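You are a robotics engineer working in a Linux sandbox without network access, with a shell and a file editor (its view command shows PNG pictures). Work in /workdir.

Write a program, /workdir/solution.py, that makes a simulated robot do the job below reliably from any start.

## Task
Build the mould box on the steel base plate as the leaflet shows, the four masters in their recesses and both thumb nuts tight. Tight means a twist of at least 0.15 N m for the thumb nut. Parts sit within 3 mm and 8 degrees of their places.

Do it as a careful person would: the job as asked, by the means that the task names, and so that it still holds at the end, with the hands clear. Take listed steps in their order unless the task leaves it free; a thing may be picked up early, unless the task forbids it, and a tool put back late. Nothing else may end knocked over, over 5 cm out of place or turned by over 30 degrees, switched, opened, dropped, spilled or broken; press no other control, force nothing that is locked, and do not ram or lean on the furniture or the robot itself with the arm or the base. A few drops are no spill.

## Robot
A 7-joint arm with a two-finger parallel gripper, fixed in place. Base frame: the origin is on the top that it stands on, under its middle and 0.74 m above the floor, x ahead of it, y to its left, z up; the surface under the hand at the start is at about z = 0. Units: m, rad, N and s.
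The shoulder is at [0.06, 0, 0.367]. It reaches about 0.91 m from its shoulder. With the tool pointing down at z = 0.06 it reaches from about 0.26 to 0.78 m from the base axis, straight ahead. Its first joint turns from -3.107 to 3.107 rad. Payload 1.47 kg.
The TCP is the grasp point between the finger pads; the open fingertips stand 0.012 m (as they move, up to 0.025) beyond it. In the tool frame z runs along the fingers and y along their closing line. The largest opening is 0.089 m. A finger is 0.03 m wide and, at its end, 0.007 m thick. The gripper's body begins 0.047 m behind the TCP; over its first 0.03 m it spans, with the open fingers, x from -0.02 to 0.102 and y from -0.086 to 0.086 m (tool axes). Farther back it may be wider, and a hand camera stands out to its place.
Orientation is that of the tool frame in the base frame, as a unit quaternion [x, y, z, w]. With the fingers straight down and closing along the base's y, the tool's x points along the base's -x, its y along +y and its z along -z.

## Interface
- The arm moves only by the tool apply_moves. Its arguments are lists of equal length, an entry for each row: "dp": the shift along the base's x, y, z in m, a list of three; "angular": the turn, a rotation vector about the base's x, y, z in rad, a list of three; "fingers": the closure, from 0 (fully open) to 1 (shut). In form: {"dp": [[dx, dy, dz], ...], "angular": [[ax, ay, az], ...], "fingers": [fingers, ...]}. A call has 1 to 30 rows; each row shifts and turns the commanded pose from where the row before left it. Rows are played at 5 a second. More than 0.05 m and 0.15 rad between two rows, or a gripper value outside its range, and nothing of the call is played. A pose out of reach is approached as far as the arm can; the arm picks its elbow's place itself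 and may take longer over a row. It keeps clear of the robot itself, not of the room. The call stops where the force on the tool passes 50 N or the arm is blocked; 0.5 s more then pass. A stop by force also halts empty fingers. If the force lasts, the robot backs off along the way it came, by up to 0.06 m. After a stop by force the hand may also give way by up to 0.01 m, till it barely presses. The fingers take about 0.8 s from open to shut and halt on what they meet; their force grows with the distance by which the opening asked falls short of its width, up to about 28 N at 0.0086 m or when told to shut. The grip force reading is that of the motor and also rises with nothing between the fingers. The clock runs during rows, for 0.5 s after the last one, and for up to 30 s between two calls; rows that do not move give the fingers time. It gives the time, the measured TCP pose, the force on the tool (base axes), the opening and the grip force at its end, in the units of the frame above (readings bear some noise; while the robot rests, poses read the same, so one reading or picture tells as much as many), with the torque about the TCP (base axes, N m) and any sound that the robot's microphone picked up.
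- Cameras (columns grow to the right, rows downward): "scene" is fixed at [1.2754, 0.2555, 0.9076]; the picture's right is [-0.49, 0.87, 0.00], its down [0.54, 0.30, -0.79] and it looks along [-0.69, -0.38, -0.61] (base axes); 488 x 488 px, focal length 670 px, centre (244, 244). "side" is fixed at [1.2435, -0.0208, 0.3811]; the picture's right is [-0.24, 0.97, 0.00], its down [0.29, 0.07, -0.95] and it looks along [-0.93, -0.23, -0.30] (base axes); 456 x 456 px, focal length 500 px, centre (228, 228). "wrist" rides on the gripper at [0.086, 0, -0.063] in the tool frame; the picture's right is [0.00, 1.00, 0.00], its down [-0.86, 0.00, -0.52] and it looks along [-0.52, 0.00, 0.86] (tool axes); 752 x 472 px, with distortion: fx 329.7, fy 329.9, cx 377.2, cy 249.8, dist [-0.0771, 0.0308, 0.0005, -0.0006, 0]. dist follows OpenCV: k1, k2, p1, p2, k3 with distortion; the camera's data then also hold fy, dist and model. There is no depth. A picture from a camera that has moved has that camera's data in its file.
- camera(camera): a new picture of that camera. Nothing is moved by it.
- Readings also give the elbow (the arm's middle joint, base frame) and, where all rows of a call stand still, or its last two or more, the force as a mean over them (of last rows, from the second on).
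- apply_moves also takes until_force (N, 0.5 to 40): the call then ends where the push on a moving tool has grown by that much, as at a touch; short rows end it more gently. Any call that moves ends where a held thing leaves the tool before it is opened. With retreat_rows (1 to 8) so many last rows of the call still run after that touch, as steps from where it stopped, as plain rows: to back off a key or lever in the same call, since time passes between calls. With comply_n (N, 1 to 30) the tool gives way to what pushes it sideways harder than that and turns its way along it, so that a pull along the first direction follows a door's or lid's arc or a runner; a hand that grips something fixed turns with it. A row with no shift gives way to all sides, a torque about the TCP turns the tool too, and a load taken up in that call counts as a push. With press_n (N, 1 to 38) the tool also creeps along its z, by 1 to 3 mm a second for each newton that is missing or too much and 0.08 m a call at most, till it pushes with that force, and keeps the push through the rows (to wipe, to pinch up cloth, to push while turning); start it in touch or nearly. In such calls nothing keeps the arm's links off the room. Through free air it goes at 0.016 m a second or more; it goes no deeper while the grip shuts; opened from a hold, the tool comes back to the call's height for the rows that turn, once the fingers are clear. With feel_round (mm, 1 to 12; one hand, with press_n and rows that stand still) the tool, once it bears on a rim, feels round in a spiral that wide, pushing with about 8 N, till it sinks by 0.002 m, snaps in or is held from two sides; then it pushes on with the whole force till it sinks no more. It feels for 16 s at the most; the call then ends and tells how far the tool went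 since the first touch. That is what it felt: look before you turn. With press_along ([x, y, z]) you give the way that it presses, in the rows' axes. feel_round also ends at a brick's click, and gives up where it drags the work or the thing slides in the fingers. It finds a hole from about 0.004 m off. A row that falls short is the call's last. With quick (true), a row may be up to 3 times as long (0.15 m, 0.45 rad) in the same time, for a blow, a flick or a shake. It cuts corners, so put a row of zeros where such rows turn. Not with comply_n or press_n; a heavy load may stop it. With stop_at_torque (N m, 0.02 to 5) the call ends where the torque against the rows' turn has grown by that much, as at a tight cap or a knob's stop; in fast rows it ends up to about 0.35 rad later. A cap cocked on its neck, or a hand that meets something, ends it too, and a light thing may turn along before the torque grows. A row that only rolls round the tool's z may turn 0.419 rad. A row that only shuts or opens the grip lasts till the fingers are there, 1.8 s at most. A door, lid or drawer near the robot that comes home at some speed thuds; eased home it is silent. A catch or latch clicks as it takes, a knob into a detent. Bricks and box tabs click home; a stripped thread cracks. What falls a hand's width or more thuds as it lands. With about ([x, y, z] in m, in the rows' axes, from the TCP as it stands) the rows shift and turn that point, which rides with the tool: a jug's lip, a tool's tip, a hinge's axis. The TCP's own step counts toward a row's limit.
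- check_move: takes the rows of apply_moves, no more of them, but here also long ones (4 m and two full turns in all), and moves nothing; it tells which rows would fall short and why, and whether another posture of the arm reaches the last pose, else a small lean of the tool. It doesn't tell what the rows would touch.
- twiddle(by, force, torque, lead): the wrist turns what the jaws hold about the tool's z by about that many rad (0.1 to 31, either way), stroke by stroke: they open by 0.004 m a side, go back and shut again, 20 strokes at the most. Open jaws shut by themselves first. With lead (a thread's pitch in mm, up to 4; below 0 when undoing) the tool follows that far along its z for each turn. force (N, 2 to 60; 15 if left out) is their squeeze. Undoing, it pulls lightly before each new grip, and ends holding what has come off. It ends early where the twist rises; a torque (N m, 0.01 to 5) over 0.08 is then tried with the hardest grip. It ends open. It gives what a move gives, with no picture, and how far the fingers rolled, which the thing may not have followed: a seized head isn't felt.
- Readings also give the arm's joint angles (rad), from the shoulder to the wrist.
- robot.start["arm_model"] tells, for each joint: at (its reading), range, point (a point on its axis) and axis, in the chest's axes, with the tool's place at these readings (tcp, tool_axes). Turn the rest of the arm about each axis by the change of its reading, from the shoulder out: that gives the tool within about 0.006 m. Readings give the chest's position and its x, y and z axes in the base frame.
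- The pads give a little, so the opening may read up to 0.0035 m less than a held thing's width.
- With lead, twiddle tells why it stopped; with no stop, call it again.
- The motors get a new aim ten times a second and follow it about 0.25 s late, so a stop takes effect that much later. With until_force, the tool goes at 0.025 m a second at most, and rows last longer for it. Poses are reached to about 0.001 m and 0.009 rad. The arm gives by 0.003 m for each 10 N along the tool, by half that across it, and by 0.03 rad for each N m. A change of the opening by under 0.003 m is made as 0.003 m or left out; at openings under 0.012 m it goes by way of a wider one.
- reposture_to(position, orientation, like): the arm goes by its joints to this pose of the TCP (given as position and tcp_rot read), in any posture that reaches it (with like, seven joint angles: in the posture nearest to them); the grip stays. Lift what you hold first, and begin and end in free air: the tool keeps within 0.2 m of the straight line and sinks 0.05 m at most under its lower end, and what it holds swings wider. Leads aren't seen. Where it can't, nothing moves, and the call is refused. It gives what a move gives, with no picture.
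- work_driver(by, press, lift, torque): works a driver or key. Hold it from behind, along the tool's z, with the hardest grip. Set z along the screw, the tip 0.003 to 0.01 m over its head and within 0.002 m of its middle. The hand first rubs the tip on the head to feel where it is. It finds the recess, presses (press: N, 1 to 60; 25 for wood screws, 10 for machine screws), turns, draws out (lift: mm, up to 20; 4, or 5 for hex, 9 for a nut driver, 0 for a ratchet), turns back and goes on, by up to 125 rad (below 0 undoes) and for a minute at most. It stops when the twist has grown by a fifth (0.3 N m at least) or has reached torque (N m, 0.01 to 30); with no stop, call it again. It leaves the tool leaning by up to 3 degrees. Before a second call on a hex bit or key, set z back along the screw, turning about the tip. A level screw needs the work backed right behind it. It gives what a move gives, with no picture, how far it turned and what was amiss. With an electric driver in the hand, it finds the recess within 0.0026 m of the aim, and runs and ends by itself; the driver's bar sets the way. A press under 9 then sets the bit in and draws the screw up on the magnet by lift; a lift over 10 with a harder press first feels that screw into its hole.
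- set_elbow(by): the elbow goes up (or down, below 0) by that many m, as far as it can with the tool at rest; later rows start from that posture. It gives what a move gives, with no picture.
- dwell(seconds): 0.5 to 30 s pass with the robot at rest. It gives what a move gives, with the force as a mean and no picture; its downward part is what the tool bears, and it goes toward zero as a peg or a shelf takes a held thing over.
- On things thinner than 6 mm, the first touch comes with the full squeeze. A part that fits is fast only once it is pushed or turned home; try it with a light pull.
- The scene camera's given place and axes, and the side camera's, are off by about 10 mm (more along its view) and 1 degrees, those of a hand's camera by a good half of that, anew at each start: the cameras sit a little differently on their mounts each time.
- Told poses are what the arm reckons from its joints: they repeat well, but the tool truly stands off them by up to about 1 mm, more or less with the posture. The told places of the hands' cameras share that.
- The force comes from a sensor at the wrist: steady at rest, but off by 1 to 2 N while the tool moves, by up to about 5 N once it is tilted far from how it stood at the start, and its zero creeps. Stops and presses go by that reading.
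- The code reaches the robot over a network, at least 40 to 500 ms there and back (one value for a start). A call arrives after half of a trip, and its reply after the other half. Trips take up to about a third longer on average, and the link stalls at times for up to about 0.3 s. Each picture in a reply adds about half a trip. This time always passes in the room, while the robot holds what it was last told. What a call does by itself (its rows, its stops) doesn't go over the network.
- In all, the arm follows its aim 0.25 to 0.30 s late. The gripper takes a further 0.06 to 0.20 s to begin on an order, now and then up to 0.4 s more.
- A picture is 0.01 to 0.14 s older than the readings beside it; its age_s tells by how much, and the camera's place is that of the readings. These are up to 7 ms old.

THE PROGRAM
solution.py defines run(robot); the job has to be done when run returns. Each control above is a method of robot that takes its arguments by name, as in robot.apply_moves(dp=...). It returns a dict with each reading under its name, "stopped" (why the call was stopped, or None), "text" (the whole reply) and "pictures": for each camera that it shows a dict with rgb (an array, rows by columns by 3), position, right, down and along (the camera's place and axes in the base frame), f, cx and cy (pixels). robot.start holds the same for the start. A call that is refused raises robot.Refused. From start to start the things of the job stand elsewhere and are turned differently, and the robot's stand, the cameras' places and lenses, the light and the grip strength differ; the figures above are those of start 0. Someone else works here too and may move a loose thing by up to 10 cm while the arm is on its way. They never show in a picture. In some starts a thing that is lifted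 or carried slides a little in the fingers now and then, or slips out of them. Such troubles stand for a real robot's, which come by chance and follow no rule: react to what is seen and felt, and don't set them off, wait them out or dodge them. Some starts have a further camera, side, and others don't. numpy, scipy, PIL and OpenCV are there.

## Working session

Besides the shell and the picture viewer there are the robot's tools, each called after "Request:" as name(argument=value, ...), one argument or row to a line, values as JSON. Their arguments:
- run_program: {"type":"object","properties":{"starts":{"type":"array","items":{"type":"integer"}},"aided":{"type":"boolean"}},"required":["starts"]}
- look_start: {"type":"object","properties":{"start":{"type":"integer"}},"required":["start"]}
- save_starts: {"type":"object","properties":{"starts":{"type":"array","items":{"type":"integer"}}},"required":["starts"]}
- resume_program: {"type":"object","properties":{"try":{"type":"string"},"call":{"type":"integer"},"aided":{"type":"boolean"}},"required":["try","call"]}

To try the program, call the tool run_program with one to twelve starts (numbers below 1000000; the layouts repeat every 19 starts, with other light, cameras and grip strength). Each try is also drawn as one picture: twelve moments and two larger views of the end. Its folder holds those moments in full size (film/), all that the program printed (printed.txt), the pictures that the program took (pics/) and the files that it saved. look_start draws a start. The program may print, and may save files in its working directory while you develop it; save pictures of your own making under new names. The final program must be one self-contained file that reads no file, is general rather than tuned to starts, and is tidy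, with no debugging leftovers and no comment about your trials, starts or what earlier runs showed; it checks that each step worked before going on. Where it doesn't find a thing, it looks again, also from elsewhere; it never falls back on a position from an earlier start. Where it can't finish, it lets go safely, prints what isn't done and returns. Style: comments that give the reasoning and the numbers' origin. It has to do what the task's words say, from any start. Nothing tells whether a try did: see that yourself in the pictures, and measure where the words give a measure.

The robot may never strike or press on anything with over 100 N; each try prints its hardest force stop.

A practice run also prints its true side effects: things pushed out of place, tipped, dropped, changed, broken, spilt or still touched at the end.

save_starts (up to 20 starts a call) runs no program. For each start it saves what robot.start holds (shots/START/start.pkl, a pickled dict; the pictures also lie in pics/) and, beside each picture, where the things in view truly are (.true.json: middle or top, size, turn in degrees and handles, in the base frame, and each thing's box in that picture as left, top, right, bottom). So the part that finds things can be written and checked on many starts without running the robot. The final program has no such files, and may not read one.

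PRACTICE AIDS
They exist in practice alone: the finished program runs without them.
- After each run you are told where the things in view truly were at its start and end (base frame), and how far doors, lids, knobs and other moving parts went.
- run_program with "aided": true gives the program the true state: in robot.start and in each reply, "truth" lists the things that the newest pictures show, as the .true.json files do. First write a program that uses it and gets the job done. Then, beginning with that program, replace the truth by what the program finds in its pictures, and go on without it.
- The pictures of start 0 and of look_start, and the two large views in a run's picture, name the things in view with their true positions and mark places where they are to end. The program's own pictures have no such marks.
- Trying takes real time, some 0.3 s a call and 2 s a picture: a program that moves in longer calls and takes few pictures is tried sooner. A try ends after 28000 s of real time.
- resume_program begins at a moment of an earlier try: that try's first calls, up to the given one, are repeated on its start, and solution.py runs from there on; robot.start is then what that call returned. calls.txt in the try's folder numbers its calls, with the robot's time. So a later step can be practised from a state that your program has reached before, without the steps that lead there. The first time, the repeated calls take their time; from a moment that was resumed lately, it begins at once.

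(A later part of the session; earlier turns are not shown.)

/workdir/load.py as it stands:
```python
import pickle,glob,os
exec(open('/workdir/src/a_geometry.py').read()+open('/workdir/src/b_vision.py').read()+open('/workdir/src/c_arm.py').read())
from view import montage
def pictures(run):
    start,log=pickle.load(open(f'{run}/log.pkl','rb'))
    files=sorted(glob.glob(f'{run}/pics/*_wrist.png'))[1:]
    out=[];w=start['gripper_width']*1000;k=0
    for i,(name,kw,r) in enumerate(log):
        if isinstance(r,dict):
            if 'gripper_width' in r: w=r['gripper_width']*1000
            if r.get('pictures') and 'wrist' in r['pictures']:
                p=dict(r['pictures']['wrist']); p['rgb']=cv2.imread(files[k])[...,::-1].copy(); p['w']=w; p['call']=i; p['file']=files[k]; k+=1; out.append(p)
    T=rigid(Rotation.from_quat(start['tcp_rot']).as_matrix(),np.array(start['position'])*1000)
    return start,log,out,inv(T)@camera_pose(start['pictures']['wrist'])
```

```bash
cd /workdir && cat src/b_vision.py src/c_arm.py
```

```text
# ----------------------------------------------------------------------------------------- vision

def hidden(points, eye, solids):
    hit = np.zeros(len(points), bool)
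    for prism, pose in solids:
        back = inv(pose)
        hit |= prism.hides(move(back, points), move(back, eye))
    return hit


def camera_pose(picture):
    axes = np.column_stack([picture['right'], picture['down'], picture['along']])
    return rigid(Rotation.from_matrix(axes).as_matrix(), np.array(picture['position']) * 1000)


class View:
    """A picture of the hand camera. `mount` corrects the told pose; `seat` is that pose in the tool."""

    def __init__(self, picture, mount, seat, width):
        self.picture, self.told = picture, camera_pose(picture)
        self.pose, self.tool = self.told @ mount, self.told @ inv(seat)
        self.image = cv2.GaussianBlur(picture['rgb'].astype(np.float32), (0, 0), 0.7)
        self.fingers = carried(self.tool, [block(*bounds) for bounds in finger_boxes(width)])
        self.free = np.zeros(self.image.shape[:2], np.uint8)
        self.free[3:-3, 3:-3] = 1
        for bounds in finger_boxes(width):
            outline = self.project(move(self.tool, skin([bounds], 10)))
            cv2.fillConvexPoly(self.free, cv2.convexHull(outline.astype(np.int32)), 0)

    def project(self, points, pose=None):
        """Pixel positions, with the lens's distortion; what is far out of sight lands far outside."""
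        p = move(inv(self.pose if pose is None else pose), points)
        depth = np.maximum(p[..., 2], 0.4 * np.hypot(p[..., 0], p[..., 1]) + 1e-6)
        x, y, lens = p[..., 0] / depth, p[..., 1] / depth, self.picture
        k1, k2, p1, p2, k3 = lens.get('dist', (0, 0, 0, 0, 0))
        r = x * x + y * y
        radial = 1 + r * (k1 + r * (k2 + r * k3))
        u = (x * radial + 2 * p1 * x * y + p2 * (r + 2 * x * x)) * lens['f'] + lens['cx']
        v = (y * radial + p1 * (r + 2 * y * y) + 2 * p2 * x * y) * lens.get('fy', lens['f']) + lens['cy']
        return np.stack([u, v], -1) - 0.5

    def sample(self, pixels, image=None, mode=cv2.INTER_LINEAR):
        pixels = pixels.astype(np.float32)
        return cv2.remap(self.image if image is None else image, pixels[..., 0], pixels[..., 1], mode)

    def inside(self, pixels):
        return ((pixels > 4) & (pixels < np.array(self.free.shape[::-1]) - 5)).all(-1)

    def redraw(self, plane):
        """The picture on a level grid of points: its colours, its gradients' products and its worth.

        It is worth most where it is seen from straight above, and nothing behind the fingers.
        """
        pixels = self.project(plane)
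        rgb = self.sample(pixels)
        soft = cv2.GaussianBlur(np.sqrt(rgb + 8), (0, 0), 0.8)
        gx, gy = (cv2.Sobel(soft, cv2.CV_32F, *order, scale=0.125) for order in ((1, 0), (0, 1)))
        sight = self.pose[:3, 3] - plane
        steep = np.clip(sight[..., 2] / np.linalg.norm(sight, axis=2), 0, 1) ** 3
        free = cv2.erode(self.sample(pixels, self.free, cv2.INTER_NEAREST), np.ones((5, 5)))
        return rgb, ((gx * gx).sum(2), (gx * gy).sum(2), (gy * gy).sum(2)), free * steep

    def edge_points(self, kind, pose, solids):
        """The points of a part's edges that this view shows, and the edges' directions."""
        eye = self.pose[:3, 3]
        points, along = kind.edges(move(inv(pose), eye))
        placed = move(pose, points)
        shown = self.inside(self.project(placed))
        shown[shown] = ~hidden(placed[shown], eye, [*self.fingers, *solids])
        return points[shown], along[shown]

    def find_edges(self, points, along, reach):
        """Looks across expected edges, `reach` px to each side, for the picture's own edges.

        Gives the expected pixels, the normals, the offsets found and their strength from 0 to 1.
        """
        pixels = self.project(points)
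        tangent = self.project(points + 0.1 * along) - pixels
        tangent /= np.linalg.norm(tangent, axis=1, keepdims=True) + 1e-9
        normal = tangent[:, ::-1] * [1, -1]
        steps = np.arange(-reach - 1, reach + 1.01, 0.5)
        line = pixels[:, None] + normal[:, None] * steps[:, None]
        profile = sum(self.sample(line + k * tangent[:, None], mode=cv2.INTER_CUBIC) for k in (-1.5, 0, 1.5)) / 3
        slope, steps = np.linalg.norm(profile[:, 2:] - profile[:, :-2], axis=2), steps[1:-1]
        # The same contrast is fewer grey levels in the dark, so the measure of strength scales along.
        strength = slope / (slope + 3 + 0.06 * profile[:, 1:-1].max(2))
        peak = (slope[:, 1:-1] >= slope[:, :-2]) & (slope[:, 1:-1] > slope[:, 2:])
        merit = peak * strength[:, 1:-1] * np.exp(-0.5 * (steps[1:-1] / reach) ** 2)
        row, best = np.arange(len(points)), merit.argmax(1) + 1
        a, b, c = (slope[row, best + k] for k in (-1, 0, 1))
        offset = steps[best] + np.clip(0.25 * (a - c) / np.minimum(a - 2 * b + c, -1e-6), -0.5, 0.5)
        return pixels, normal, offset, strength[row, best] * (merit.max(1) > 0)


def colour_match(kind, rgb):
    """How well each pixel has the kind's colour, from 0 to 1."""
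    hue, saturation, value = cv2.split(cv2.cvtColor(np.clip(rgb / 255, 0, 1).astype(np.float32), cv2.COLOR_RGB2HSV))
    if kind is POST:
        return np.clip((0.42 - value) / 0.12, 0, 1)
    if kind.colour is None:
        return np.clip((0.2 - saturation) / 0.08, 0, 1)
    own, tolerance, least = kind.colour
    return np.clip(2 - 2 * abs(wrap(hue - own, 360)) / (1.5 * tolerance), 0, 1) \
        * np.clip((saturation - least) / 0.12 + 0.5, 0, 1)


def search(kind, views, centre, half, cell, yaws=None, count=1):
    """The likeliest poses of a part that stands on `centre`'s plane, within `half` (x, y) of it.

    Each view is redrawn from above in the plane of the part's top, where that top has its true
    outline whatever the viewpoint. The outline is then slid over the mean of the views' edge
    directions and colours, so that glare and shadows, which differ between views, count little.
    """
    size = int(np.hypot(*kind.half) / cell) + 2
    xs, ys = (np.arange(-int(h / cell) - size, int(h / cell) + size + 1) * cell for h in half)
    x, y = np.meshgrid(xs, ys)
    plane = move(centre, np.stack([x, y, np.full_like(x, kind.height - kind.bevel / 2)], -1))
    field, weights = np.zeros((*x.shape, 3), np.float32), np.full((*x.shape, 1), 0.02, np.float32)
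    for view in views:
        rgb, (xx, xy, yy), weight = view.redraw(plane)
        power = xx + yy + 0.25 ** 2
        field += weight[..., None] * np.dstack([(xx - yy) / power, 2 * xy / power, colour_match(kind, rgb)])
        weights += weight[..., None]
    field /= weights

    if yaws is None:
        yaws = np.arange(0, kind.period or 1e-3, min(8 * DEG, 2 * cell / np.hypot(*kind.half)))
    u, v = np.meshgrid(*[np.arange(-size, size + 1) * cell] * 2)
    best, best_yaw = -np.inf, 0
    for yaw in yaws:
        c, s = np.cos(yaw), np.sin(yaw)
        rim = (kind.rim - kind.normal * kind.bevel / 2) @ [[c, s], [-s, c]]
        column, row = np.round(rim / cell + size).astype(int).T
        angle = 2 * (np.arctan2(kind.normal[:, 1], kind.normal[:, 0]) + yaw)
        template = np.zeros((*u.shape, 3), np.float32)
        np.add.at(template, (row, column), np.column_stack([np.cos(angle), np.sin(angle), 0 * angle]) / len(rim))
        face = kind.face(c * u + s * v, c * v - s * u) < -0.5
        template[..., 2] = 0.4 * face / face.sum()
        score = cv2.matchTemplate(field, template, cv2.TM_CCORR)
        best, best_yaw = np.maximum(best, score), np.where(score > best, yaw, best_yaw)

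    found = []
    for _ in range(count):
        row, column = np.unravel_index(best.argmax(), best.shape)
        found.append((centre @ at(xs[column + size], ys[row + size], 0, best_yaw[row, column]), best[row, column]))
        dx, dy = np.meshgrid(xs[size:-size] - xs[column + size], ys[size:-size] - ys[row + size])
        c, s = np.cos(best_yaw[row, column]), np.sin(best_yaw[row, column])
        best[box(*kind.half)(c * dx + s * dy, c * dy - s * dx) < 6] = -1
    return found


STANDING = (5, 5, 0.01, 1e-4, 1e-4, 0.2)  # how far a part on a level top may be from a guess


def fit(kind, pose, views, freedom=STANDING, solids=(), reaches=(4, 3, 2, 1.5), pivot=None):
    """Draws a part's edges onto those of the pictures. Gives its pose and the share of edges met.

    `freedom` is the spread allowed along and about the axes of `pivot` (the part's own if None).
    """
    pivot = pose if pivot is None else pivot
    freedom, state, own = np.array(freedom, float), np.zeros(6), inv(pivot) @ pose
    nudges = np.diag([0.01] * 3 + [1e-4] * 3)
    met = np.zeros(1)
    for reach in reaches:
        now, slopes, gaps, weights = pivot @ twist(state) @ own, [], [], []
        for view in views:
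            points, along = view.edge_points(kind, now, solids)
            if len(points):
                pixels, normal, offset, strength = view.find_edges(move(now, points), along @ now[:3, :3].T, reach)
                shifted = [view.project(move(pivot @ twist(state + d) @ own, points)) - pixels for d in nudges]
                slopes.append((np.array(shifted) * normal).sum(2).T / nudges.diagonal())
                gaps.append(offset)
                weights.append(strength)
        if not slopes:
            return pose, 0.0
        slopes, gaps, weights = np.vstack(slopes), np.concatenate(gaps), np.concatenate(weights)
        step = np.zeros(6)
        for scale in (reach, reach / 2, reach / 3, reach / 3):
            trust = weights / (1 + ((gaps - slopes @ step) / scale) ** 2)
            step = np.linalg.solve(slopes.T * trust @ slopes + np.diag(freedom ** -2.0),
                                   slopes.T * trust @ gaps - state / freedom ** 2)
        state += step
        met = np.clip(2 * weights - 0.4, 0, 1) * np.exp(-0.5 * ((gaps - slopes @ step) / 0.8) ** 2)
    return pivot @ twist(state) @ own, met.sum() / max(len(met), 30)



AFLOAT = (8, 8, 8, 0.03, 0.03, 0.05)  # how far anything may seem off to a camera that is not calibrated


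def sight_plate(view, guess, half):
    """Finds the plate before calibration, when it may seem up to 30 mm nearer or farther than it is."""
    tries = [search(PLATE, [view], raised(guess, rise), (half, half), 1.5, np.arange(-4, 4.1, 2) * DEG)[0]
             for rise in range(-30, 31, 5)]
    pose, score = max(tries, key=lambda found: found[1])
    pose, met = fit(PLATE, pose, [view], AFLOAT, reaches=(8, 6, 4, 3, 2, 1.5))
    red = colour_match(PLATE, view.sample(view.project(move(pose, [[(x, -57.4, PLATE_TOP) for x in range(-25, 26, 2)]]))))
    return pose, met + 0.05 * red.mean()


def solve_mount(sightings, plate):
    """The camera's correction and the plate's pose that best explain (view, seeming pose) pairs."""
    points = PLATE.edges(np.array([0, 0, 500]))[0][::12]
    seen = [(view, view.project(move(pose, points))) for view, pose in sightings]

    def unpack(x):
        return twist([*x[:3], *x[3:6] / 100]), plate @ at(x[6], x[7], 0, x[8] / 100)

    def errors(x):
        mount, pose = unpack(x)
        gaps = [(view.project(move(pose, points), view.told @ mount) - pixels)[view.inside(pixels)].ravel()
                for view, pixels in seen]
        return np.concatenate([*gaps, 0.05 * x[:6]])

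    solution = least_squares(errors, np.zeros(9), loss='soft_l1')
    print(f'mount {solution.x[:6].round(2)} plate {unpack(solution.x)[1][:2, 3].round(2)} rms {solution.fun.std():.2f}')  # DEBUG
    return unpack(solution.x)

# -------------------------------------------------------------------------------------------- arm

class Arm:
    """The robot's controls in mm, with the commanded tool pose kept in `pose`."""

    def __init__(self, robot):
        self.robot, self.reading = robot, robot.start
        model, chest = robot.start['arm_model'], np.array(robot.start['chest position'])
        self.zero, self.axes, self.limits = (np.array(model[key]) for key in ('at', 'axis', 'range'))
        self.pivots = (np.array(model['point']) + chest) * 1000
        self.rest = rigid(Rotation.from_matrix(np.transpose(model['tool_axes'])).as_matrix(),
                          (np.array(model['tcp']) + chest) * 1000)
        self.shoulder = self.pivots[0, :2]
        self.pose = self.measured()
        self.closure = 1 - self.width / FULL_OPENING
        self.mount = np.eye(4)
        self.seat = inv(self.pose) @ camera_pose(robot.start['pictures']['wrist'])

    @property
    def width(self):
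        return self.reading['gripper_width'] * 1000

    def measured(self):
        return rigid(Rotation.from_quat(self.reading['tcp_rot']).as_matrix(),
                     np.array(self.reading['position']) * 1000)

    def polar(self, pose):
        """A pose's distance and bearing from the shoulder."""
        x, y = pose[:2, 3] - self.shoulder
        return np.hypot(x, y), np.arctan2(y, x)

    def wrist(self, pose):
        """How far the camera is turned from facing away from the base; the last joint ends near half a turn."""
        return wrap(yaw_of(pose) - self.polar(pose)[1])

    def forward(self, joints):
        """The tool's pose at these joint angles, and its Jacobian."""
        chain, axes, pivots = np.eye(4), [], []
        for axis, pivot, angle in zip(self.axes, self.pivots, joints - self.zero):
            axes.append(chain[:3, :3] @ axis)
            pivots.append(move(chain, pivot))
            turn = cv2.Rodrigues(axis * angle)[0]
            chain = chain @ rigid(turn, pivot - turn @ pivot)
        tool = chain @ self.rest
        return tool, np.hstack([np.cross(axes, tool[:3, 3] - np.array(pivots)), axes]).T

    def posture(self, pose):
        """Joint angles for a pose with the elbow straight up, or None where that is out of reach.

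        One posture throughout keeps the elbow off the leaflets and the arm's own errors alike. It
        stays 0.1 rad off the joints' ends, and the elbow (joint 4) stays short of stretched out.
        """
        bearing = self.polar(pose)[1]
        joints = np.array([bearing, 0.5, 0, 2.0, 0, 0.64, -self.wrist(pose)])
        low, high = self.limits[:, 0] + 0.1, self.limits[:, 1] - 0.1
        low[3] = 0.62
        scale, stiffness = np.array([1, 1, 1, 200, 200, 200]), np.array([1, 1, 400, 1, 25, 1, 1]) * 16
        for _ in range(30):
            tool, jacobian = self.forward(joints)
            error = np.r_[pose[:3, 3] - tool[:3, 3], rotvec(pose @ inv(tool))] * scale
            if np.linalg.norm(error) < 0.5:
                return joints
            jacobian *= scale[:, None]
            step = np.linalg.solve(jacobian.T @ jacobian + np.diag(stiffness), jacobian.T @ error)
            joints = np.clip(joints + step * min(1, 0.4 / abs(step).max()), low, high)
        return None

    def follow(self, poses, **options):
        """Plays a row for each pose. Gives the reason if the arm stopped early, else None."""
        for first in range(0, len(poses), 30):
            chain = [self.pose, *poses[first:first + 30]]
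            pairs = list(zip(chain, chain[1:]))
            self.reading = self.robot.apply_moves(
                dp=[((b[:3, 3] - a[:3, 3]) / 1000).tolist() for a, b in pairs],
                angular=[rotvec(b @ inv(a)).tolist() for a, b in pairs],
                fingers=[self.closure] * len(pairs), **options)
            if self.reading['stopped']:
                self.pose = self.measured()
                return self.reading['stopped']
            self.pose = chain[-1]
        return None

    def line(self, goal, step=25.0, **options):
        return self.follow(segment(self.pose, goal, step), **options)

    def settle(self, goal):
        """Goes to a pose by the joints: turns the wrist, and undoes the elbow's drift over plain rows."""
        joints = self.posture(goal)
        if joints is None:
            raise Setback('a pose is out of reach')
        try:
            self.reading = self.robot.reposture_to(
                position=(goal[:3, 3] / 1000).tolist(), like=joints.tolist(),
                orientation=Rotation.from_matrix(goal[:3, :3]).as_quat().tolist())
        except self.robot.Refused as refusal:
            raise Setback(f'the arm refused a move: {refusal}') from None
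        self.pose = self.measured() if self.reading['stopped'] else goal
        return self.reading['stopped']

    def fingers(self, width):
        """Opens or shuts the fingers, and waits until they are there."""
        self.closure = float(np.clip(1 - width / FULL_OPENING, 0, 1))
        self.follow([self.pose] * 3)

    def look(self):
        picture = self.robot.camera(camera='wrist')['pictures']['wrist']
        return View(picture, self.mount, self.seat, self.width)


def segment(start, goal, step):
    """Poses along a straight line, at most `step` mm and 0.1 rad apart."""
    count = int(max(np.linalg.norm(goal[:3, 3] - start[:3, 3]) / step,
                    np.linalg.norm(rotvec(goal @ inv(start))) / 0.1) + 0.999) or 1
    return [blend(start, goal, (k + 1) / count) for k in range(count)]
```

```bash
cd /workdir && cat src/d_bench.py
```

```text
# ------------------------------------------------------------------------------------------ bench

class Thing:
    def __init__(self, kind, pose):
        self.kind, self.pose = kind, pose


STOCK = {FRAME: 1, POST: 4, LONG_WALL: 2, SHORT_WALL: 2, TEARDROP: 1, HEART: 1, RING: 1, HEXAGON: 1, NUT: 2}
WALLS = (LONG_WALL, SHORT_WALL)
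RACK_FLOOR = 6.0  # the walls stand this high in the rack's grooves, whose lands are 15 mm high
SLAB = block(-80, 180, -125, 320, 0, 105)  # what the robot is bolted to
LEAFLET_FOOT, LEAFLET_LEAN, LEAFLET_TOP = 166.0, 27 * DEG, 270.0  # the row of leaflets behind the plate
OVER_LOOSE = 54.0  # nothing loose is taller than a post, 44 mm
UPRIGHT_REACH = (265.0, 660.0)  # from the shoulder, where the upright tool is free at any height
# The part of the bench that is searched, in the plate's frame, and six looks that cover it.
FIELD_CENTRE, FIELD_HALF = (0, -90), (420, 270)
SURVEY_SPOTS = [(230, 20), (170, -200), (0, 20), (-60, -220), (-270, -170), (-230, 20)]


class Bench:
    """What is known of the things on the bench, and how to look at them and move among them."""

    def __init__(self, robot):
        self.arm = Arm(robot)
        self.plate = self.clutter = None
        self.loose, self.rack = [], []
        self.built = []  # with poses in the plate's frame
        self.doubted = []  # things that were not there on a closer look
        self.load = None  # the held thing, with its pose in the tool's frame

    # Moving about.

    def assembly(self):
        """What has been built on the plate, as solids."""
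        return carried(self.plate, [(thing.kind, thing.pose) for thing in self.built])

    def solids(self, but=None):
        loose = [(thing.kind, thing.pose) for thing in self.loose if thing is not but]
        return loose + self.rack + self.assembly() + carried(self.plate, [(PLATE, np.eye(4)), *PLATE.studs])

    def room(self, points, but=None):
        """The least distance from these points to anything known but the bench's top, up to 30 mm."""
        if self.plate is None:
            return min(30.0, points[:, 2].min() - LEAFLET_TOP)
        _, y, z = move(inv(self.plate), points).T
        leaflet = np.maximum((LEAFLET_FOOT - y) * np.cos(LEAFLET_LEAN) + z * np.sin(LEAFLET_LEAN), z - LEAFLET_TOP)
        least, low = min(30.0, leaflet.min()), points[points[:, 2] < 140]
        for prism, pose in [SLAB, *self.solids(but)]:
            near = low[np.linalg.norm(low - pose[:3, 3], axis=1) < np.hypot(*prism.half) + prism.height + least]
            least = min(least, prism.distance(move(inv(pose), near)).min(initial=least))
        return least

    def hull(self):
        """Points on the hand and on what it holds, in the tool's frame."""
        points = hand_points(self.arm.width, 10)
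        if self.load:
            (x, y), top = self.load.kind.half, self.load.kind.height
            points = np.vstack([points, move(self.load.pose, skin([(-x, x, -y, y, 0, top)], 8))])
        return points

    def hub(self, radius, bearing, height, wrist):
        position = self.arm.shoulder + radius * np.array([np.cos(bearing), np.sin(bearing)])
        return downward([*position, height], bearing + wrist)

    def travel(self, goal):
        """Goes up, across and down to `goal`, as low as the things between allow."""
        arm = self.arm
        near = apart(arm.pose, goal) < 200 and np.linalg.norm(rotvec(goal @ inv(arm.pose))) < 0.3
        for leg in (self.hop if near else self.swing)(goal, self.hull()):
            stop = leg()
            if stop:
                raise Setback(f'the arm stopped on its way ({stop})')
        if np.linalg.norm((arm.measured() - goal)[:3, 3]) > 4:
            arm.pose = arm.measured()
            raise Setback('the arm fell short of a pose')

    def passable(self, poses, hull):
        """Whether the hand keeps 9 mm from what is known, and clears beads and the like, 25 mm high."""
        return all(points[:, 2].min() > 30 and self.room(points) > 9 for points in (move(pose, hull) for pose in poses))

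    def hop(self, goal, hull):
        """The legs of a short way, straight across."""
        arm = self.arm
        for height in max(arm.pose[2, 3], goal[2, 3]) + np.arange(0, 300, 10):
            a, b = (raised(pose, height - pose[2, 3]) for pose in (arm.pose, goal))
            if self.passable(segment(a, b, 10), hull):
                return [lambda: arm.follow(segment(arm.pose, a, 15) + segment(a, b, 20) + segment(b, goal, 15))]
        raise Setback('there is no free way for the hand')

    def swing(self, goal, hull):
        """The legs of a long way: upright, in an arc round the base, the wrist turning at one end."""
        arm, ends = self.arm, []
        for pose in (arm.pose, goal):
            radius, bearing = arm.polar(pose)
            ends.append([np.clip(radius, *UPRIGHT_REACH), bearing, pose[2, 3], arm.wrist(pose)])
        floor = OVER_LOOSE + hull[:, 2].max()
        for height, turn_at in ((floor + 15 * k, side) for k in range(22) for side in (1, 0)):
            a, b = np.maximum(ends, [0, -np.inf, height, -np.inf])
            length = np.hypot(a[0] - b[0], 500 * (a[1] - b[1])) + abs(a[2] - b[2])
            shares = (1 - np.cos(np.linspace(0, PI, int(length / (14 if self.load else 20)) + 3))) / 2
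            arc = [self.hub(*(a + (b - a) * share)[:3], (b, a)[turn_at][3]) for share in shares]
            turn = [self.hub(*(a, b)[turn_at][:3], wrist) for wrist in np.linspace(a[3], b[3], 16)]
            above = [raised(pose, end[2] - pose[2, 3]) for pose, end in ((arm.pose, a), (goal, b))]
            out, back = segment(above[0], self.hub(*a), 25), segment(self.hub(*b), above[1], 25)
            if self.passable(out + turn + arc + back, hull):
                return [lambda: arm.follow(segment(arm.pose, above[0], 20) + out),
                        lambda: None if turn_at else arm.settle(turn[-1]),
                        lambda: arm.follow(arc[1:]),
                        lambda: arm.settle(self.hub(*b)),
                        lambda: arm.follow(back + segment(above[1], goal, 20))]
        raise Setback('there is no free way for the hand')

    def viewpoint(self, spot, height, lean=25 * DEG, wrists=(0, 1, -1, 2, -2)):
        """A tool pose from which the camera, `height` over the bench, looks at `spot`."""
        bearing = self.arm.polar(at(*spot))[1]
        for pull in np.arange(0, 400, 30):
            for wrist in wrists:
                pose = downward([0, 0, 0], bearing + wrist, lean)
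                eye = pose @ self.arm.seat
                pose[:3, 3] = [*spot, 0] + eye[:3, 2] * height / eye[2, 2] - eye[:3, 3]
                radius, own = self.arm.polar(pose)
                pose[:2, 3] += np.sign(450 - radius) * pull * np.array([np.cos(own), np.sin(own)])
                if self.arm.posture(pose) is not None and self.room(move(pose, self.hull())) > 15:
                    return pose
        raise Setback('a place cannot be looked at')

    def look_at(self, spot, height, **how):
        self.travel(self.viewpoint(spot, height, **how))
        return self.arm.look()

    # Finding the plate.

    def find_plate(self):
        """Looks from high up: where the scene camera points, then all round the front of the robot."""
        scene = camera_pose(self.arm.robot.start['pictures']['scene'])
        spots = [(scene[:3, 3] - scene[:3, 2] * scene[2, 3] / scene[2, 2])[:2]]
        spots += [self.hub(500, bearing * DEG, 0, 0)[:2, 3] for bearing in (-35, 0, 35, -70, 70)]
        for spot in spots:
            view = self.look_at(spot, 430)
            (pose, _), = search(PLATE, [view], at(*spot), (300, 300), 2.0)
            pose, met = max((sight_plate(view, pose @ at(yaw=turn), 12) for turn in (0, PI)), key=lambda f: f[1])
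            print(f'plate? {pose[:3, 3].round(1)} {yaw_of(pose) / DEG:.1f} {met:.2f}')  # DEBUG
            if met > 0.5:
                self.plate = at(*pose[:2, 3], 0, yaw_of(pose))
                return
        raise Impasse('the base plate was not found')

    def calibrate(self):
        """Finds how the camera truly sits on the hand, from views of the plate all round.

        The camera's told place is some 5 mm off, against 0.8 mm of play. Different headings show its
        offset across the tool, and views aimed at different ends of the plate show its turn.
        """
        views = [self.look_at(move(self.plate, [x, y, 0])[:2], height, lean=0, wrists=(wrist, 0.8 * wrist))
                 for wrist, x, y, height in ((-2.6, 0, -20, 175), (-1.3, 35, 0, 200), (0, -35, -20, 175),
                                             (0, 40, 10, 230), (1.3, -35, 0, 200), (2.6, 20, -20, 175))]
        fits = [sight_plate(view, self.plate, 36) for view in views]
        for _ in range(2):
            print('calib', [round(float(met), 2) for _, met in fits])  # DEBUG
            good = [(view, pose) for view, (pose, met) in zip(views, fits) if met > 0.55]
            if len(good) < 3:
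                raise Impasse('the base plate does not show well enough to calibrate the camera')
            self.arm.mount, self.plate = solve_mount(good, self.plate)
            for view in views:
                view.pose = view.told @ self.arm.mount
            fits = [fit(PLATE, self.plate, [view], AFLOAT) for view in views]

    def track_plate(self, view, solids=()):
        """The plate as this view shows it, errors of the arm included. Notes it if it has shifted."""
        solids = [*solids, *self.assembly()]
        pose, met = fit(PLATE, self.plate, [view], (2, 2, 0.6, 1e-4, 1e-4, 0.02), solids, (8, 5, 3, 2, 1.5))
        print(f' plate {met:.2f} {(pose - self.plate)[:3, 3].round(1)} {wrap(yaw_of(pose) - yaw_of(self.plate)) / DEG:.1f}')  # DEBUG
        if met < 0.45:
            view = self.look_at(self.plate[:2, 3], 330)
            (pose, _), = search(PLATE, [view], self.plate, (130, 130), 1.5, np.arange(-45, 45.1, 1.5) * DEG)
            pose, met = fit(PLATE, pose, [view], solids=carried(pose @ inv(self.plate), self.assembly()))
            if met > 0.45:
                self.plate = pose
            raise Setback('the base plate is not where it was')
        if apart(pose, self.plate) > 1.2 or abs(rotvec(pose @ inv(self.plate))[2]) > 0.4 * DEG:
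            self.plate = raised(pose, -pose[2, 3])
        return pose

    # Finding the parts.

    def missing(self, kind):
        return STOCK[kind] - sum(thing.kind is kind for thing in self.loose + self.built)

    def vacant(self, kind, pose):
        """Whether a part could stand there: before the leaflets, in nothing known, and no look-alike."""
        heart = move(pose, np.column_stack([kind.rim[::4] * 0.8, np.full(len(kind.rim[::4]), kind.height - 3)]))
        return (self.room(heart) > 0 and move(inv(self.plate), pose[:3, 3])[1] < LEAFLET_FOOT
                and sum(thing.kind is kind and apart(pose, thing.pose) < 10 for thing in self.doubted) < 2)

    def detect(self, views, centre, half):
        """Adds to the loose things what is missing from the stock and shows in these views."""
        found = []
        for kind in filter(self.missing, STOCK):
            for pose, score in search(kind, views, raised(centre, RACK_FLOOR * (kind in WALLS)), half,
                                      1.5 if kind is FRAME else 1.0, count=STOCK[kind] + 6):
                if self.vacant(kind, pose):
                    pose, met = fit(kind, pose, views, solids=self.solids() + rack_around(kind, pose))
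                    # The other jobs' beads and trinkets lie beyond the ends of this job's mat.
                    stray = np.clip((abs(move(inv(self.plate), pose[:3, 3])[0]) - 280) / 100, 0, 1)
                    found.append((min(score, 1) + met - 0.25 * stray, Thing(kind, pose)))

        def racked(thing):
            others = [other for merit, other in found if merit > 1.3] + self.loose
            return thing.kind in WALLS and any(
                other.kind in WALLS and np.allclose(abs(inv(thing.pose) @ other.pose)[:2, [1, 3]], [[0, 0], [1, 30]],
                                                    atol=[[0.05, 8], [0.05, 2]]) for other in others)

        found = sorted(((merit + 0.3 * racked(thing), thing) for merit, thing in found), key=lambda entry: -entry[0])
        for kind in filter(self.missing, STOCK):  # DEBUG
            print(kind.name, ' '.join([f'{m:.2f}@{t.pose[0, 3]:.0f},{t.pose[1, 3]:.0f}' for m, t in found if t.kind is kind][:self.missing(kind) + 1]))  # DEBUG
        for merit, thing in found:
            if merit > 1.3 and self.missing(thing.kind) and self.vacant(thing.kind, thing.pose):
                self.loose.append(thing)
                self.rack += rack_around(thing.kind, thing.pose)

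    def seek(self, spot):
        """Looks for what has been moved or has fallen, within 14 cm of `spot`."""
        bearing = self.arm.polar(at(*spot))[1]
        across = 50 * np.array([-np.sin(bearing), np.cos(bearing)])
        views = [self.look_at(spot + side * across, 270, wrists=(0.6 * side, 0, 1, -1, 2, -2)) for side in (-1, 1)]
        self.detect(views, at(*spot), (140, 140))

    def survey(self, spots=SURVEY_SPOTS):
        """Looks over all the bench around the plate; notes the parts, and where else it isn't bare."""
        views = [self.look_at(move(self.plate, [*spot, 0])[:2], 310) for spot in spots]
        self.detect(views, self.plate @ at(*FIELD_CENTRE), FIELD_HALF)
        x, y = np.meshgrid(*(np.arange(c - h, c + h, 2.0) for c, h in zip(FIELD_CENTRE, FIELD_HALF)))
        plane = move(self.plate, np.stack([x, y, np.full_like(x, 8)], -1))
        total, weights = 0.02, 0.02
        for view in views:
            _, (xx, _, yy), weight = view.redraw(plane)
            total, weights = total + weight * (xx + yy) / (xx + yy + 0.5 ** 2), weights + weight
        self.clutter = total / weights

    def clutter_at(self, points):
        """How busy the bench looks under these points, from 0 (bare) to 1 (edges, or never seen)."""
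        cells = (move(inv(self.plate), points)[:, :2] - FIELD_CENTRE + FIELD_HALF) / 2
        return map_coordinates(self.clutter, cells.T[::-1], order=1, cval=1)


def rack_around(kind, pose):
    """The piece of the rack that a wall stands in: 112 mm long, and 30 mm from wall to wall."""
    return carried(raised(pose, -RACK_FLOOR), [block(-56, 56, -15, 15, 0, 15)]) if kind in WALLS else []
```

```bash
cd /workdir && cat src/e_job.py; cat shim.py dev.py
```

```text
# -------------------------------------------------------------------------------------------- job

# The leaflet's steps: what goes where, in the plate's frame. The first two masters lie diagonally, so
# that the fingers have room between them; each post turns its slots to its neighbours.
STEPS = [(kind, at(*xy, RECESS_FLOOR)) for kind, xy in RECESSES.items()]
STEPS += [(POST, at(*xy, SOCKET_FLOOR, k * PI / 2)) for k, xy in enumerate(SOCKETS)]
STEPS += [(SHORT_WALL, at(x, 0, PLATE_TOP, PI / 2)) for x in (-57, 57)]
STEPS += [(LONG_WALL, at(0, y, PLATE_TOP)) for y in (-43, 43)]
STEPS += [(FRAME, at(z=SHOULDER))]
STEPS += [(NUT, at(x, 0, SHOULDER + FRAME.height)) for x in (-STUD_X, STUD_X)]


def mouth(kind):
    """The height at which a part's underside first meets what it goes into."""
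    return STUD_TIP if kind in (FRAME, NUT) else SHOULDER if kind in WALLS else PLATE_TOP


def turns(kind):
    """The turns about its axis that leave a part as it is."""
    return [at(yaw=yaw) for yaw in np.arange(0, 2 * PI - 0.01, kind.period or 15 * DEG)]


class Grasp:
    """A way to hold a part: the tool's pose in the part's frame, and the fingers' openings."""

    def __init__(self, kind, x, y, heading, width, lean=0.0):
        self.width, self.lean = width, lean
        self.opening, self.release = max(width + 10, 14), max(width + 4, 12.5)
        # A leaning pad goes down corner first, so the part is taken nearer to that corner.
        reach, side = tip_reach(width), -np.sign(lean)
        tool = downward([0, 0, 0], heading, lean)
        grip, corner = move(tool, [[side * min(8, abs(lean) / DEG / 2), 0, reach - 4], [side * 15.5, 0, reach]])
        self.tool = at(x - grip[0], y - grip[1], kind.tip - corner[2]) @ tool


def grasps(kind, lean=0.0, grips=None):
    return [Grasp(kind, x, y, closing + turn, width, lean)
            for x, y, closing, width in grips or kind.grips for turn in (-PI / 2, PI / 2)]


# Good enough to fetch the frame by: anywhere on a long bar, or across an ear.
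FRAME_ENDS = [(x, y, PI / 2, 15) for x in (-28, 0, 28) for y in (-45.5, 45.5)] + [(x, 0, 0, 42) for x in (-73, 73)]


# Guesses at how a part may have slid between the pads: shifts and turns in the tool's frame.
SMALL_SLIDES = [(0, 0, z, 0, 0, 0) for z in (0, 2.5, 5)]
LARGE_SLIDES = [(x, 0, z, 0, turn * DEG, 0) for x in (-4, 0, 4) for z in (-3, 1, 5, 9) for turn in (-7, 0, 7)]
AWKWARD = 9.0  # the cost of a plan with under a millimetre of room, or with grasps that have failed


class Job(Bench):
    """The work itself."""

    # Choosing a grasp.

    def cost(self, tool, opening, but=None):
        """How awkward a tool pose is: little room, a wrist near its end; infinite if it can't be had."""
        joints = self.arm.posture(tool)
        if joints is None or self.arm.posture(raised(tool, 70)) is None:
            return np.inf
        room = self.room(move(tool, hand_points(opening)), but)
        return np.inf if room < 0.3 else 4 / min(room, 12) + 0.1 * joints[6] ** 2

    def pick_cost(self, thing, grasp):
        tool = thing.pose @ grasp.tool
        tips = move(tool, skin(finger_boxes(grasp.opening)[:4], 4))
        spent = sum(np.allclose(tool, other, atol=3) and np.allclose(tool[:3, :3], other[:3, :3], atol=0.4)
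                    for other in self.failed)
        return self.cost(tool, grasp.opening, thing) + 3 * self.clutter_at(tips).mean() + 2 * spent

    def plan(self, thing, goal):
        """The best upright grasp that both takes a thing and sets it at `goal`: (cost, grasp, goal)."""
        best, costs = (np.inf, None, None), {}
        for grasp in grasps(thing.kind):
            picking = self.pick_cost(thing, grasp)
            for turn in turns(thing.kind) if picking < best[0] else ():
                tool = self.plate @ goal @ turn @ grasp.tool
                key = tuple(np.round(np.r_[tool[:3, 3], 10 * tool[:2, 0]]))
                if key not in costs:
                    costs[key] = self.cost(raised(tool, 2), grasp.release, thing)
                swing = abs(self.arm.wrist(tool) - self.arm.wrist(thing.pose @ grasp.tool))
                best = min(best, (picking + costs[key] + 0.1 * swing, grasp, goal @ turn), key=lambda plan: plan[0])
        return best

    def awkward_grasp(self, thing):
        """The least leaning grasp that takes a thing which can't go straight to its place."""
        for lean in np.array([0, 10, -10, 20, -20, 30, -28, 38, 45, 52]) * DEG:
            options = grasps(thing.kind, lean, FRAME_ENDS if thing.kind is FRAME else None)
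            costs = [self.pick_cost(thing, grasp) for grasp in options]
            if min(costs) < 5:
                return options[np.argmin(costs)]
        raise Setback(f'the {thing.kind.name} cannot be reached')

    def free_spot(self, thing, grasp, goal):
        """The nearest bare place to put a thing, from where it can be taken upright to `goal`."""
        kind, (x, y) = thing.kind, np.array(thing.kind.half) + 6
        footprint = skin([(-x, x, -y, y, 2, kind.height)], 5)
        spots = [rigid(thing.pose[:3, :3], move(self.plate, [x, y, 0]))
                 for x in range(-260, 261, 15) for y in range(-270, 121, 15)]
        spots = [spot for spot in spots if 300 < self.arm.polar(spot)[0] < 650]
        # 10 cm of way weigh as much as one edge across the spot.
        spots.sort(key=lambda spot: apart(spot, thing.pose) / 1000 + self.clutter_at(move(spot, footprint)).mean())
        free = (spot for spot in spots if self.room(move(spot, footprint), thing) > 12
                and self.cost(spot @ grasp.tool, grasp.opening, thing) < 2)
        for spot in islice(free, 25):
            was, thing.pose = thing.pose, spot
            cost, thing.pose = self.plan(thing, goal)[0], was
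            if cost < AWKWARD:
                return spot
        raise Setback(f'there is no room to put the {kind.name} down')

    # Taking a part.

    def confirm(self, thing, view):
        """Measures a loose thing in a close view. False if it isn't there."""
        kind = thing.kind
        yaws = np.arange(-12, 12.1, 3) * DEG if kind.period else [0]
        (pose, score), = search(kind, [view], thing.pose, (12, 12), 0.5 if max(kind.half) < 20 else 1.0, yaws)
        fits = [fit(kind, guess, [view], solids=self.solids(thing)) for guess in (thing.pose, pose)]
        pose, met = fits[int(fits[1][1] > fits[0][1] + 0.05)]
        print(f'  near: score {score:.2f} met {met:.2f} moved {move(inv(thing.pose), pose[:3, 3]).round(1)} {wrap(yaw_of(pose) - yaw_of(thing.pose)) / DEG:.1f}')  # DEBUG
        if met > 0.45:
            thing.pose = pose
        return met > 0.45

    def take(self, thing, grasp):
        arm, kind = self.arm, thing.kind
        rise = kind.height - kind.tip + 22
        arm.fingers(grasp.opening)
        for _ in range(3):
            before = thing.pose
            self.travel(raised(before @ grasp.tool, rise) @ at(y=20 * (kind in WALLS)))
            if not self.confirm(thing, arm.look()):
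                self.loose.remove(thing)
                self.doubted.append(thing)
                raise Setback(f'the {kind.name} is not where it was seen')
            if apart(before, thing.pose) < 5 and (not kind.period or abs(rotvec(inv(before) @ thing.pose)[2]) < 0.1):
                break
            if self.cost(thing.pose @ grasp.tool, grasp.opening, thing) == np.inf:
                raise Setback(f'the {kind.name} needs another grasp')
        if not kind.period:
            thing.pose = rigid(before[:3, :3], thing.pose[:3, 3])
        tool = thing.pose @ grasp.tool
        stop = (arm.follow(segment(arm.pose, raised(tool, rise - 14), 6) + [raised(tool, rise - 14)])
                or arm.line(tool, 5, until_force=6))
        if not stop:
            arm.fingers(0)
        print(f'  grip {arm.width:.1f} of {grasp.width} stop {stop} err {(arm.measured() - tool)[:3, 3].round(1)} F {arm.reading["force"]}')  # DEBUG
        if stop or not grasp.width - 4 < arm.width < grasp.width + 2.5:
            self.failed.append(tool)
            arm.fingers(grasp.opening)
            arm.line(raised(arm.pose, rise), 10)
            raise Setback(f'the fingers did not get the {kind.name}')
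        self.loose.remove(thing)
        self.load, self.grasp = Thing(kind, inv(grasp.tool)), grasp
        arm.line(raised(tool, 20), 5)

    # Setting it down.

    def gauge(self, view):
        """Measures how the held part sits in the fingers; it may have slid since it was taken."""
        kind, solids, pivot = self.load.kind, self.solids(), view.tool @ at(z=20)
        guess = view.tool @ self.load.pose
        held, met = fit(kind, guess, [view], (1, 0.4, 0.5, 0.004, 0.006, 0.03), solids, pivot=pivot)
        firm = met  # DEBUG
        met += 0.07
        for slides in (SMALL_SLIDES, LARGE_SLIDES):
            for slide in slides if slides is SMALL_SLIDES or met < 0.62 else ():
                pose, share = fit(kind, pivot @ twist(slide) @ inv(pivot) @ guess, [view],
                                  (2, 0.4, 2, 0.004, 0.04, 0.03), solids, (5, 3, 2, 1.5), pivot)
                if share > met:
                    held, met = pose, share
        d = inv(view.tool) @ held @ inv(self.load.pose)  # DEBUG
        print(f'  held {firm:.2f} {met:.2f} {(inv(view.tool) @ held - self.load.pose)[:3, 3].round(1)} {(rotvec(d) / DEG).round(1)}', end='')  # DEBUG
        self.load.pose = inv(view.tool) @ held

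    def sight(self):
        """Measures the held part and the plate in one picture, so that the errors of both cancel."""
        view = self.arm.look()
        self.gauge(view)
        return self.track_plate(view, [(self.load.kind, view.tool @ self.load.pose)])

    def aim(self, plate, goal):
        """The tool's pose that has the held part at `goal`; the tool keeps its own tilt."""
        part = self.arm.pose @ self.load.pose
        turn = wrap(yaw_of(plate @ goal) - yaw_of(part)) if self.load.kind.period else 0
        return at(*(plate @ goal)[:3, 3], turn) @ at(*-part[:3, 3]) @ self.arm.pose

    def seat(self, goal):
        """Lowers the held part into its place, by touch."""
        arm, kind = self.arm, self.load.kind
        depth = mouth(kind) - goal[2, 3]
        self.travel(raised(self.plate @ goal, depth + 12) @ inv(self.load.pose))
        for attempt in range(4):
            tool = self.aim(self.sight(), goal)
            arm.follow(segment(arm.pose, raised(tool, depth + 3), 3) + [raised(tool, depth + 3)])
            stop = arm.follow(segment(arm.pose, raised(tool, -4), 1.5), until_force=5)
            short = arm.measured()[2, 3] - tool[2, 3]
            if arm.width < 2:
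                raise Setback(f'the {kind.name} slipped out')
            print(f'  seat {stop and stop[11:30]} short {short:.1f} err {(arm.measured() - tool)[:2, 3].round(1)} F {arm.reading["force"]} w {arm.width:.1f}')  # DEBUG
            if short < max(1.7, min(depth / 2, 5)) or kind is NUT:
                return
            arm.line(raised(tool, depth + 12), 5)
        raise Impasse(f'the {kind.name} does not go into its place')

    def let_go(self):
        arm, kind = self.arm, self.load.kind
        arm.fingers(self.grasp.release)
        self.load = None
        arm.line(raised(arm.pose, kind.height - kind.tip + 22), 6)

    def fetch(self, thing, goal):
        """Moves a thing from where it can't be taken upright to where it can."""
        grasp = self.awkward_grasp(thing)
        spot = self.free_spot(thing, grasp, goal)
        print(f'  fetch lean {grasp.lean / DEG:.0f} from {thing.pose[:2, 3].round()} to {spot[:2, 3].round()}')  # DEBUG
        self.take(thing, grasp)
        self.put_down(spot)

    def put_down(self, spot):
        arm, kind, tool = self.arm, self.load.kind, spot @ inv(self.load.pose)
        self.travel(raised(tool, 32))
        arm.line(raised(tool, 12), 5, until_force=5) or arm.line(raised(tool, -4), 1.5, until_force=5)
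        self.loose.append(Thing(kind, spot))
        self.let_go()

    def screw(self):
        arm = self.arm
        for _ in range(0 if QUICK else 4):
            z = arm.measured()[2, 3]
            arm.reading = arm.robot.twiddle(by=20, force=15, torque=0.25, lead=1.0)
            arm.pose = arm.measured()
            print('  twiddle', round(arm.pose[2, 3] - z, 1), arm.reading['fingers rolled'], arm.reading['stopped'])  # DEBUG
            if arm.reading['stopped']:
                break

    def check(self, kind, goal):
        view = self.arm.look()
        plate = self.track_plate(view, [(kind, self.plate @ goal)])
        pose, met = fit(kind, plate @ goal, [view], (1, 1, 1, 0.01, 0.01, 0.05), self.solids())
        d = inv(plate @ goal) @ pose
        print(f'  sits {met:.2f} {d[:3, 3].round(1)} {(rotvec(d) / DEG).round(1)}')  # DEBUG
        self.built.append(Thing(kind, goal))

    def step(self, kind, goal):
        lost = None
        for attempt in range(7):
            try:
                if lost is not None and self.missing(kind):
                    self.seek(lost)
                lost = None
                if not any(thing.kind is kind for thing in self.loose):
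                    self.survey()
                plans = [(*self.plan(thing, goal), thing) for thing in self.loose if thing.kind is kind]
                if not plans:
                    break
                cost, grasp, turned, thing = min(plans, key=lambda plan: plan[0])
                print(f'{kind.name}: cost {cost:.2f} t {self.arm.reading["time_s"]:.0f}')  # DEBUG
                if cost > AWKWARD:
                    self.fetch(thing, goal)
                    continue
                self.take(thing, grasp)
                self.seat(turned)
                if kind is NUT:
                    self.screw()
                self.let_go()
                self.check(kind, turned)
                return
            except Setback as setback:
                print(f'Trying again: {setback}.')
                lost = self.arm.pose[:2, 3]
                if self.load:
                    print('  width', self.arm.width)
                    if self.arm.width > 2:
                        raise Impasse('stuck with a load')
                    self.load = None
                    self.arm.fingers(30)
        print('SKIPPED', kind.name)
        self.built.append(Thing(kind, at(z=-500)))

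    def prepare(self):
        self.failed = []
        self.arm.fingers(30)
        self.find_plate()
        self.calibrate()
        self.survey()

    def work(self):
        if self.plate is None:
            self.prepare()
        while len(self.built) < len(STEPS):
            self.step(*STEPS[len(self.built)])


def run(robot):
    job = Job(robot)
    try:
        job.work()
    except Impasse as impasse:
        print(impasse)


QUICK = True


# ---- development recorder
_run = run
def run(robot):
    import pickle, time, os
    log = []
    def strip(r):
        r = dict(r)
        if r.get('pictures'): r['pictures'] = {c: {k: v for k, v in p.items() if k != 'rgb'} for c, p in r['pictures'].items()}
        return r
    class Rec:
        Refused = robot.Refused
        start = robot.start
        def __getattr__(s, name):
            def call(**kw):
                try: r = getattr(robot, name)(**kw)
                except robot.Refused as e:
                    log.append((name, kw, str(e))); raise
                log.append((name, kw, strip(r))); return r
            return call
    kinds = {k.name: k for k in [*STOCK, PLATE]}
    class P(pickle.Pickler):
        def persistent_id(s, o):
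            if isinstance(o, Rec): return ('robot',)
            if isinstance(o, Kind): return ('kind', o.name)
            if isinstance(o, Prism): return ('prism', o.half, o.height)
            if isinstance(o, type) and o.__name__ in ('Job', 'Arm', 'Thing', 'Grasp', 'View'): return ('class', o.__name__)
    rec = Rec()
    class U(pickle.Unpickler):
        def persistent_load(s, p):
            return rec if p[0] == 'robot' else kinds[p[1]] if p[0] == 'kind' else globals()[p[1]] if p[0] == 'class' else Prism(box(*p[1]), p[1], p[2])
    step, base = Job.step, 0
    def saving(self, *a, **k):
        with open(f'state_{len(self.built):02d}_call{base + len(log):03d}.pkl', 'wb') as f: P(f).dump(self.__dict__)
        return step(self, *a, **k)
    Job.step = saving
    if RESUME:
        base = int(RESUME[-7:-4])
        def init(self, robot):
            self.__dict__.update(U(open('/workdir/runs/' + RESUME, 'rb')).load())
        Job.__init__ = init
    t = time.time()
    import sys
    out, sys.stdout = sys.stdout, open('debug.txt', 'w', buffering=1)
    try: _run(rec)
    finally:
        sys.stdout = out
        print(''.join([x[:110].rstrip() + '\n' for x in open('debug.txt') if x.startswith(('Trying', 'SKIP', 'the ', 'Not', 'Done'))][:8]), end='')
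        pickle.dump((strip(robot.start), log), open('log.pkl', 'wb')); print('real', round(time.time() - t), 'cpu', round(time.process_time()))
import pickle,glob,os,sys,time,re
exec(open('/workdir/main.py').read())
exec(open('/workdir/load.py').read().split('from view import montage')[1]); from view import montage
KINDS={k.name:k for k in [*STOCK,PLATE]}
def state(f):
    class U(pickle.Unpickler):
        def persistent_load(s,p): return None if p[0]=='robot' else KINDS[p[1]] if p[0]=='kind' else globals()[p[1]] if p[0]=='class' else Prism(box(*p[1]),p[1],p[2])
    j=Job.__new__(Job); j.__dict__.update(U(open(f,'rb')).load()); return j
def opened(run,n=None):
    s,l,P,seat=pictures(run); j=state(sorted(glob.glob(f'{run}/state_{"%02d"%n if n is not None else ""}*'))[0])
    V=[View(p,j.arm.mount,j.arm.seat,p['w']) for p in P]
    return j,V,l
def draw(v,kind,pose,solids=(),sc=2,crop=None,im=None,col=(255,0,0),gamma=0.6):
    if im is None: im=cv2.resize(((v.picture['rgb']/255.)**gamma*255).astype(np.uint8),None,fx=sc,fy=sc,interpolation=cv2.INTER_CUBIC)
    P,_=v.edge_points(kind,pose,solids); uv=(v.project(move(pose,P))+0.5)*sc-0.5
    for u in uv: cv2.circle(im,(int(u[0]*8),int(u[1]*8)),7,col,-1,cv2.LINE_AA,3)
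    if crop:
        c=np.clip((v.project(move(pose,[0,0,kind.height/2]))*sc).astype(int),0,np.array(im.shape[1::-1])); im=cv2.copyMakeBorder(im,crop,crop,crop,crop,0)[c[1]:c[1]+2*crop,c[0]:c[0]+2*crop]
    return im
np.set_printoptions(suppress=True,linewidth=150)
```

```bash
cd /workdir && tail -n 45 runs/012_start4/debug.txt; ls runs/012_start4
```

```text
thumb nut 1.84@534,-71 1.80@621,-338 1.36@200,-129
hexagon master: cost 2.52 t 105
  near: score 1.08 met 0.97 moved [ 0.3 -0.1 -0. ] -0.4
  grip 23.2 of 23.4 stop None err [-0.5  0.2  0.2] F [0.2, -0.1, 0.0]
  held 0.92 0.99 [-0.  -0.5  0.4] [ 0.   0.  -0.1] plate 0.75 [-0.6  0.4 -0.1] 0.3
  seat row 6: the force on short 0.5 err [0.3 0.3] F [0.0, 0.2, 0.1] w 23.2
 plate 0.79 [-0.2  0.7  0.1] 0.1
  sits 0.96 [0.4 0.7 0.1] [ 0. -0.  0.]
teardrop master: cost 3.37 t 165
  near: score 1.16 met 0.78 moved [-0.5 -0.6 -0. ] 2.6
  grip 20.8 of 21 stop None err [-0.6  0.2 -0.3] F [0.0, 0.0, 0.1]
  held 0.67 0.74 [-0.  -0.1 -0.1] [-0. -0.  0.] plate 0.82 [-0.6 -0.   0.1] -0.1
  seat row 7: the force on short 0.1 err [0.4 0. ] F [0.0, 0.2, 0.3] w 20.8
 plate 0.82 [-0.2  0.   0.1] -0.0
  sits 0.76 [-0.2  0.5 -0.1] [-0.  -0.1  0.3]
heart master: cost 3.05 t 195
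  near: score 1.10 met 0.88 moved [ 0.7 -0.8 -0. ] 1.0
  grip 25.3 of 25 stop None err [ 0.1  0.1 -0.1] F [0.3, 0.3, 0.2]
  held 0.83 0.90 [-0.4 -0.5  0.2] [0.  0.  0.3] plate 0.77 [-0.2  0.7 -0.1] 0.0
  seat row 6: the force on short 0.3 err [0.3 0.3] F [0.0, 0.5, 0.0] w 25.3
 plate 0.80 [-0.   0.5 -0. ] 0.1
  sits 0.91 [ 0.3  0.2 -0. ] [ 0.   0.  -0.1]
ring master: cost 2.66 t 224
  near: score 1.09 met 0.80 moved [ 0.  -0.3 -0. ] 0.0
  grip 24.8 of 25 stop None err [-0.   0.1  0.5] F [0.0, 0.3, 1.7]
  held 0.83 0.90 [-0.1 -0.5  0.5] [0.  0.2 0. ] plate 0.71 [-0.6 -0.2 -0. ] -0.1
  seat row 6: the force on short 1.9 err [0.6 0.4] F [0.4, 0.0, -0.2] w 24.8
  held 0.68 0.83 [-0.2 -0.1  0.4] [-0.   2.9  0. ] plate 0.69 [ 0.1 -0.4  0.3] 0.0
  seat row 6: the force on short 1.9 err [-0.6 -0.2] F [0.2, 0.5, 0.5] w 24.8
  held 0.82 0.89 [-0.  0.  0.] [-0.  0.  0.] plate 0.70 [-0.2 -0.2  0. ] 0.0
  seat row 6: the force on short 1.6 err [0.1 0.1] F [0.3, 1.0, 0.0] w 24.8
 plate 0.72 [-0.3 -0.2  0.1] -0.0
  sits 0.89 [ 0.6 -0.6  0.1] [0.  0.2 0. ]
corner post: cost 2.35 t 265
  near: score 1.01 met 0.90 moved [ 0.  -0.4  0. ] 0.6
  grip 20.0 of 20 stop None err [-0.1  0.1 -0.1] F [0.2, 0.2, -0.3]
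  held 0.70 0.77 [-0.3 -0.4 -0.1] [-0.2  0.3  0.5] plate 0.69 [-0.8 -0.   0.3] 0.3
  seat row 5: the force on short 7.7 err [ 0.3 -0.1] F [0.1, 0.6, 0.1] w 20.0
  held 0.69 0.76 [ 0.2 -0.  -0.1] [-0.1  0.2 -0.1] plate 0.69 [-0.4  0.2  0.5] 0.3
  seat row 5: the force on short 7.3 err [-0.6  0.5] F [0.0, 0.0, -0.5] w 20.0
  held 0.72 0.79 [0. 0. 0.] [-0.   0.2 -0.2] plate 0.69 [-0.1  0.   1.1] 0.3
  seat row 5: the force on short 7.0 err [ 0.7 -0.7] F [-0.1, 0.2, 0.4] w 20.0
  held 0.69 0.76 [-0.2  0.1  0.2] [-0.1  0.1 -0.2] plate 0.70 [-0.4  0.   0.5] 0.3
  seat row 5: the force on short 6.5 err [-0.3  0.6] F [0.5, 0.7, 0.0] w 20.0
the corner post does not go into its place
calls.txt
debug.txt
film
film.png
log.pkl
pics
printed.txt
solution.py
state_00_call060.pkl
state_01_call080.pkl
state_02_call100.pkl
state_03_call120.pkl
state_04_call148.pkl
```

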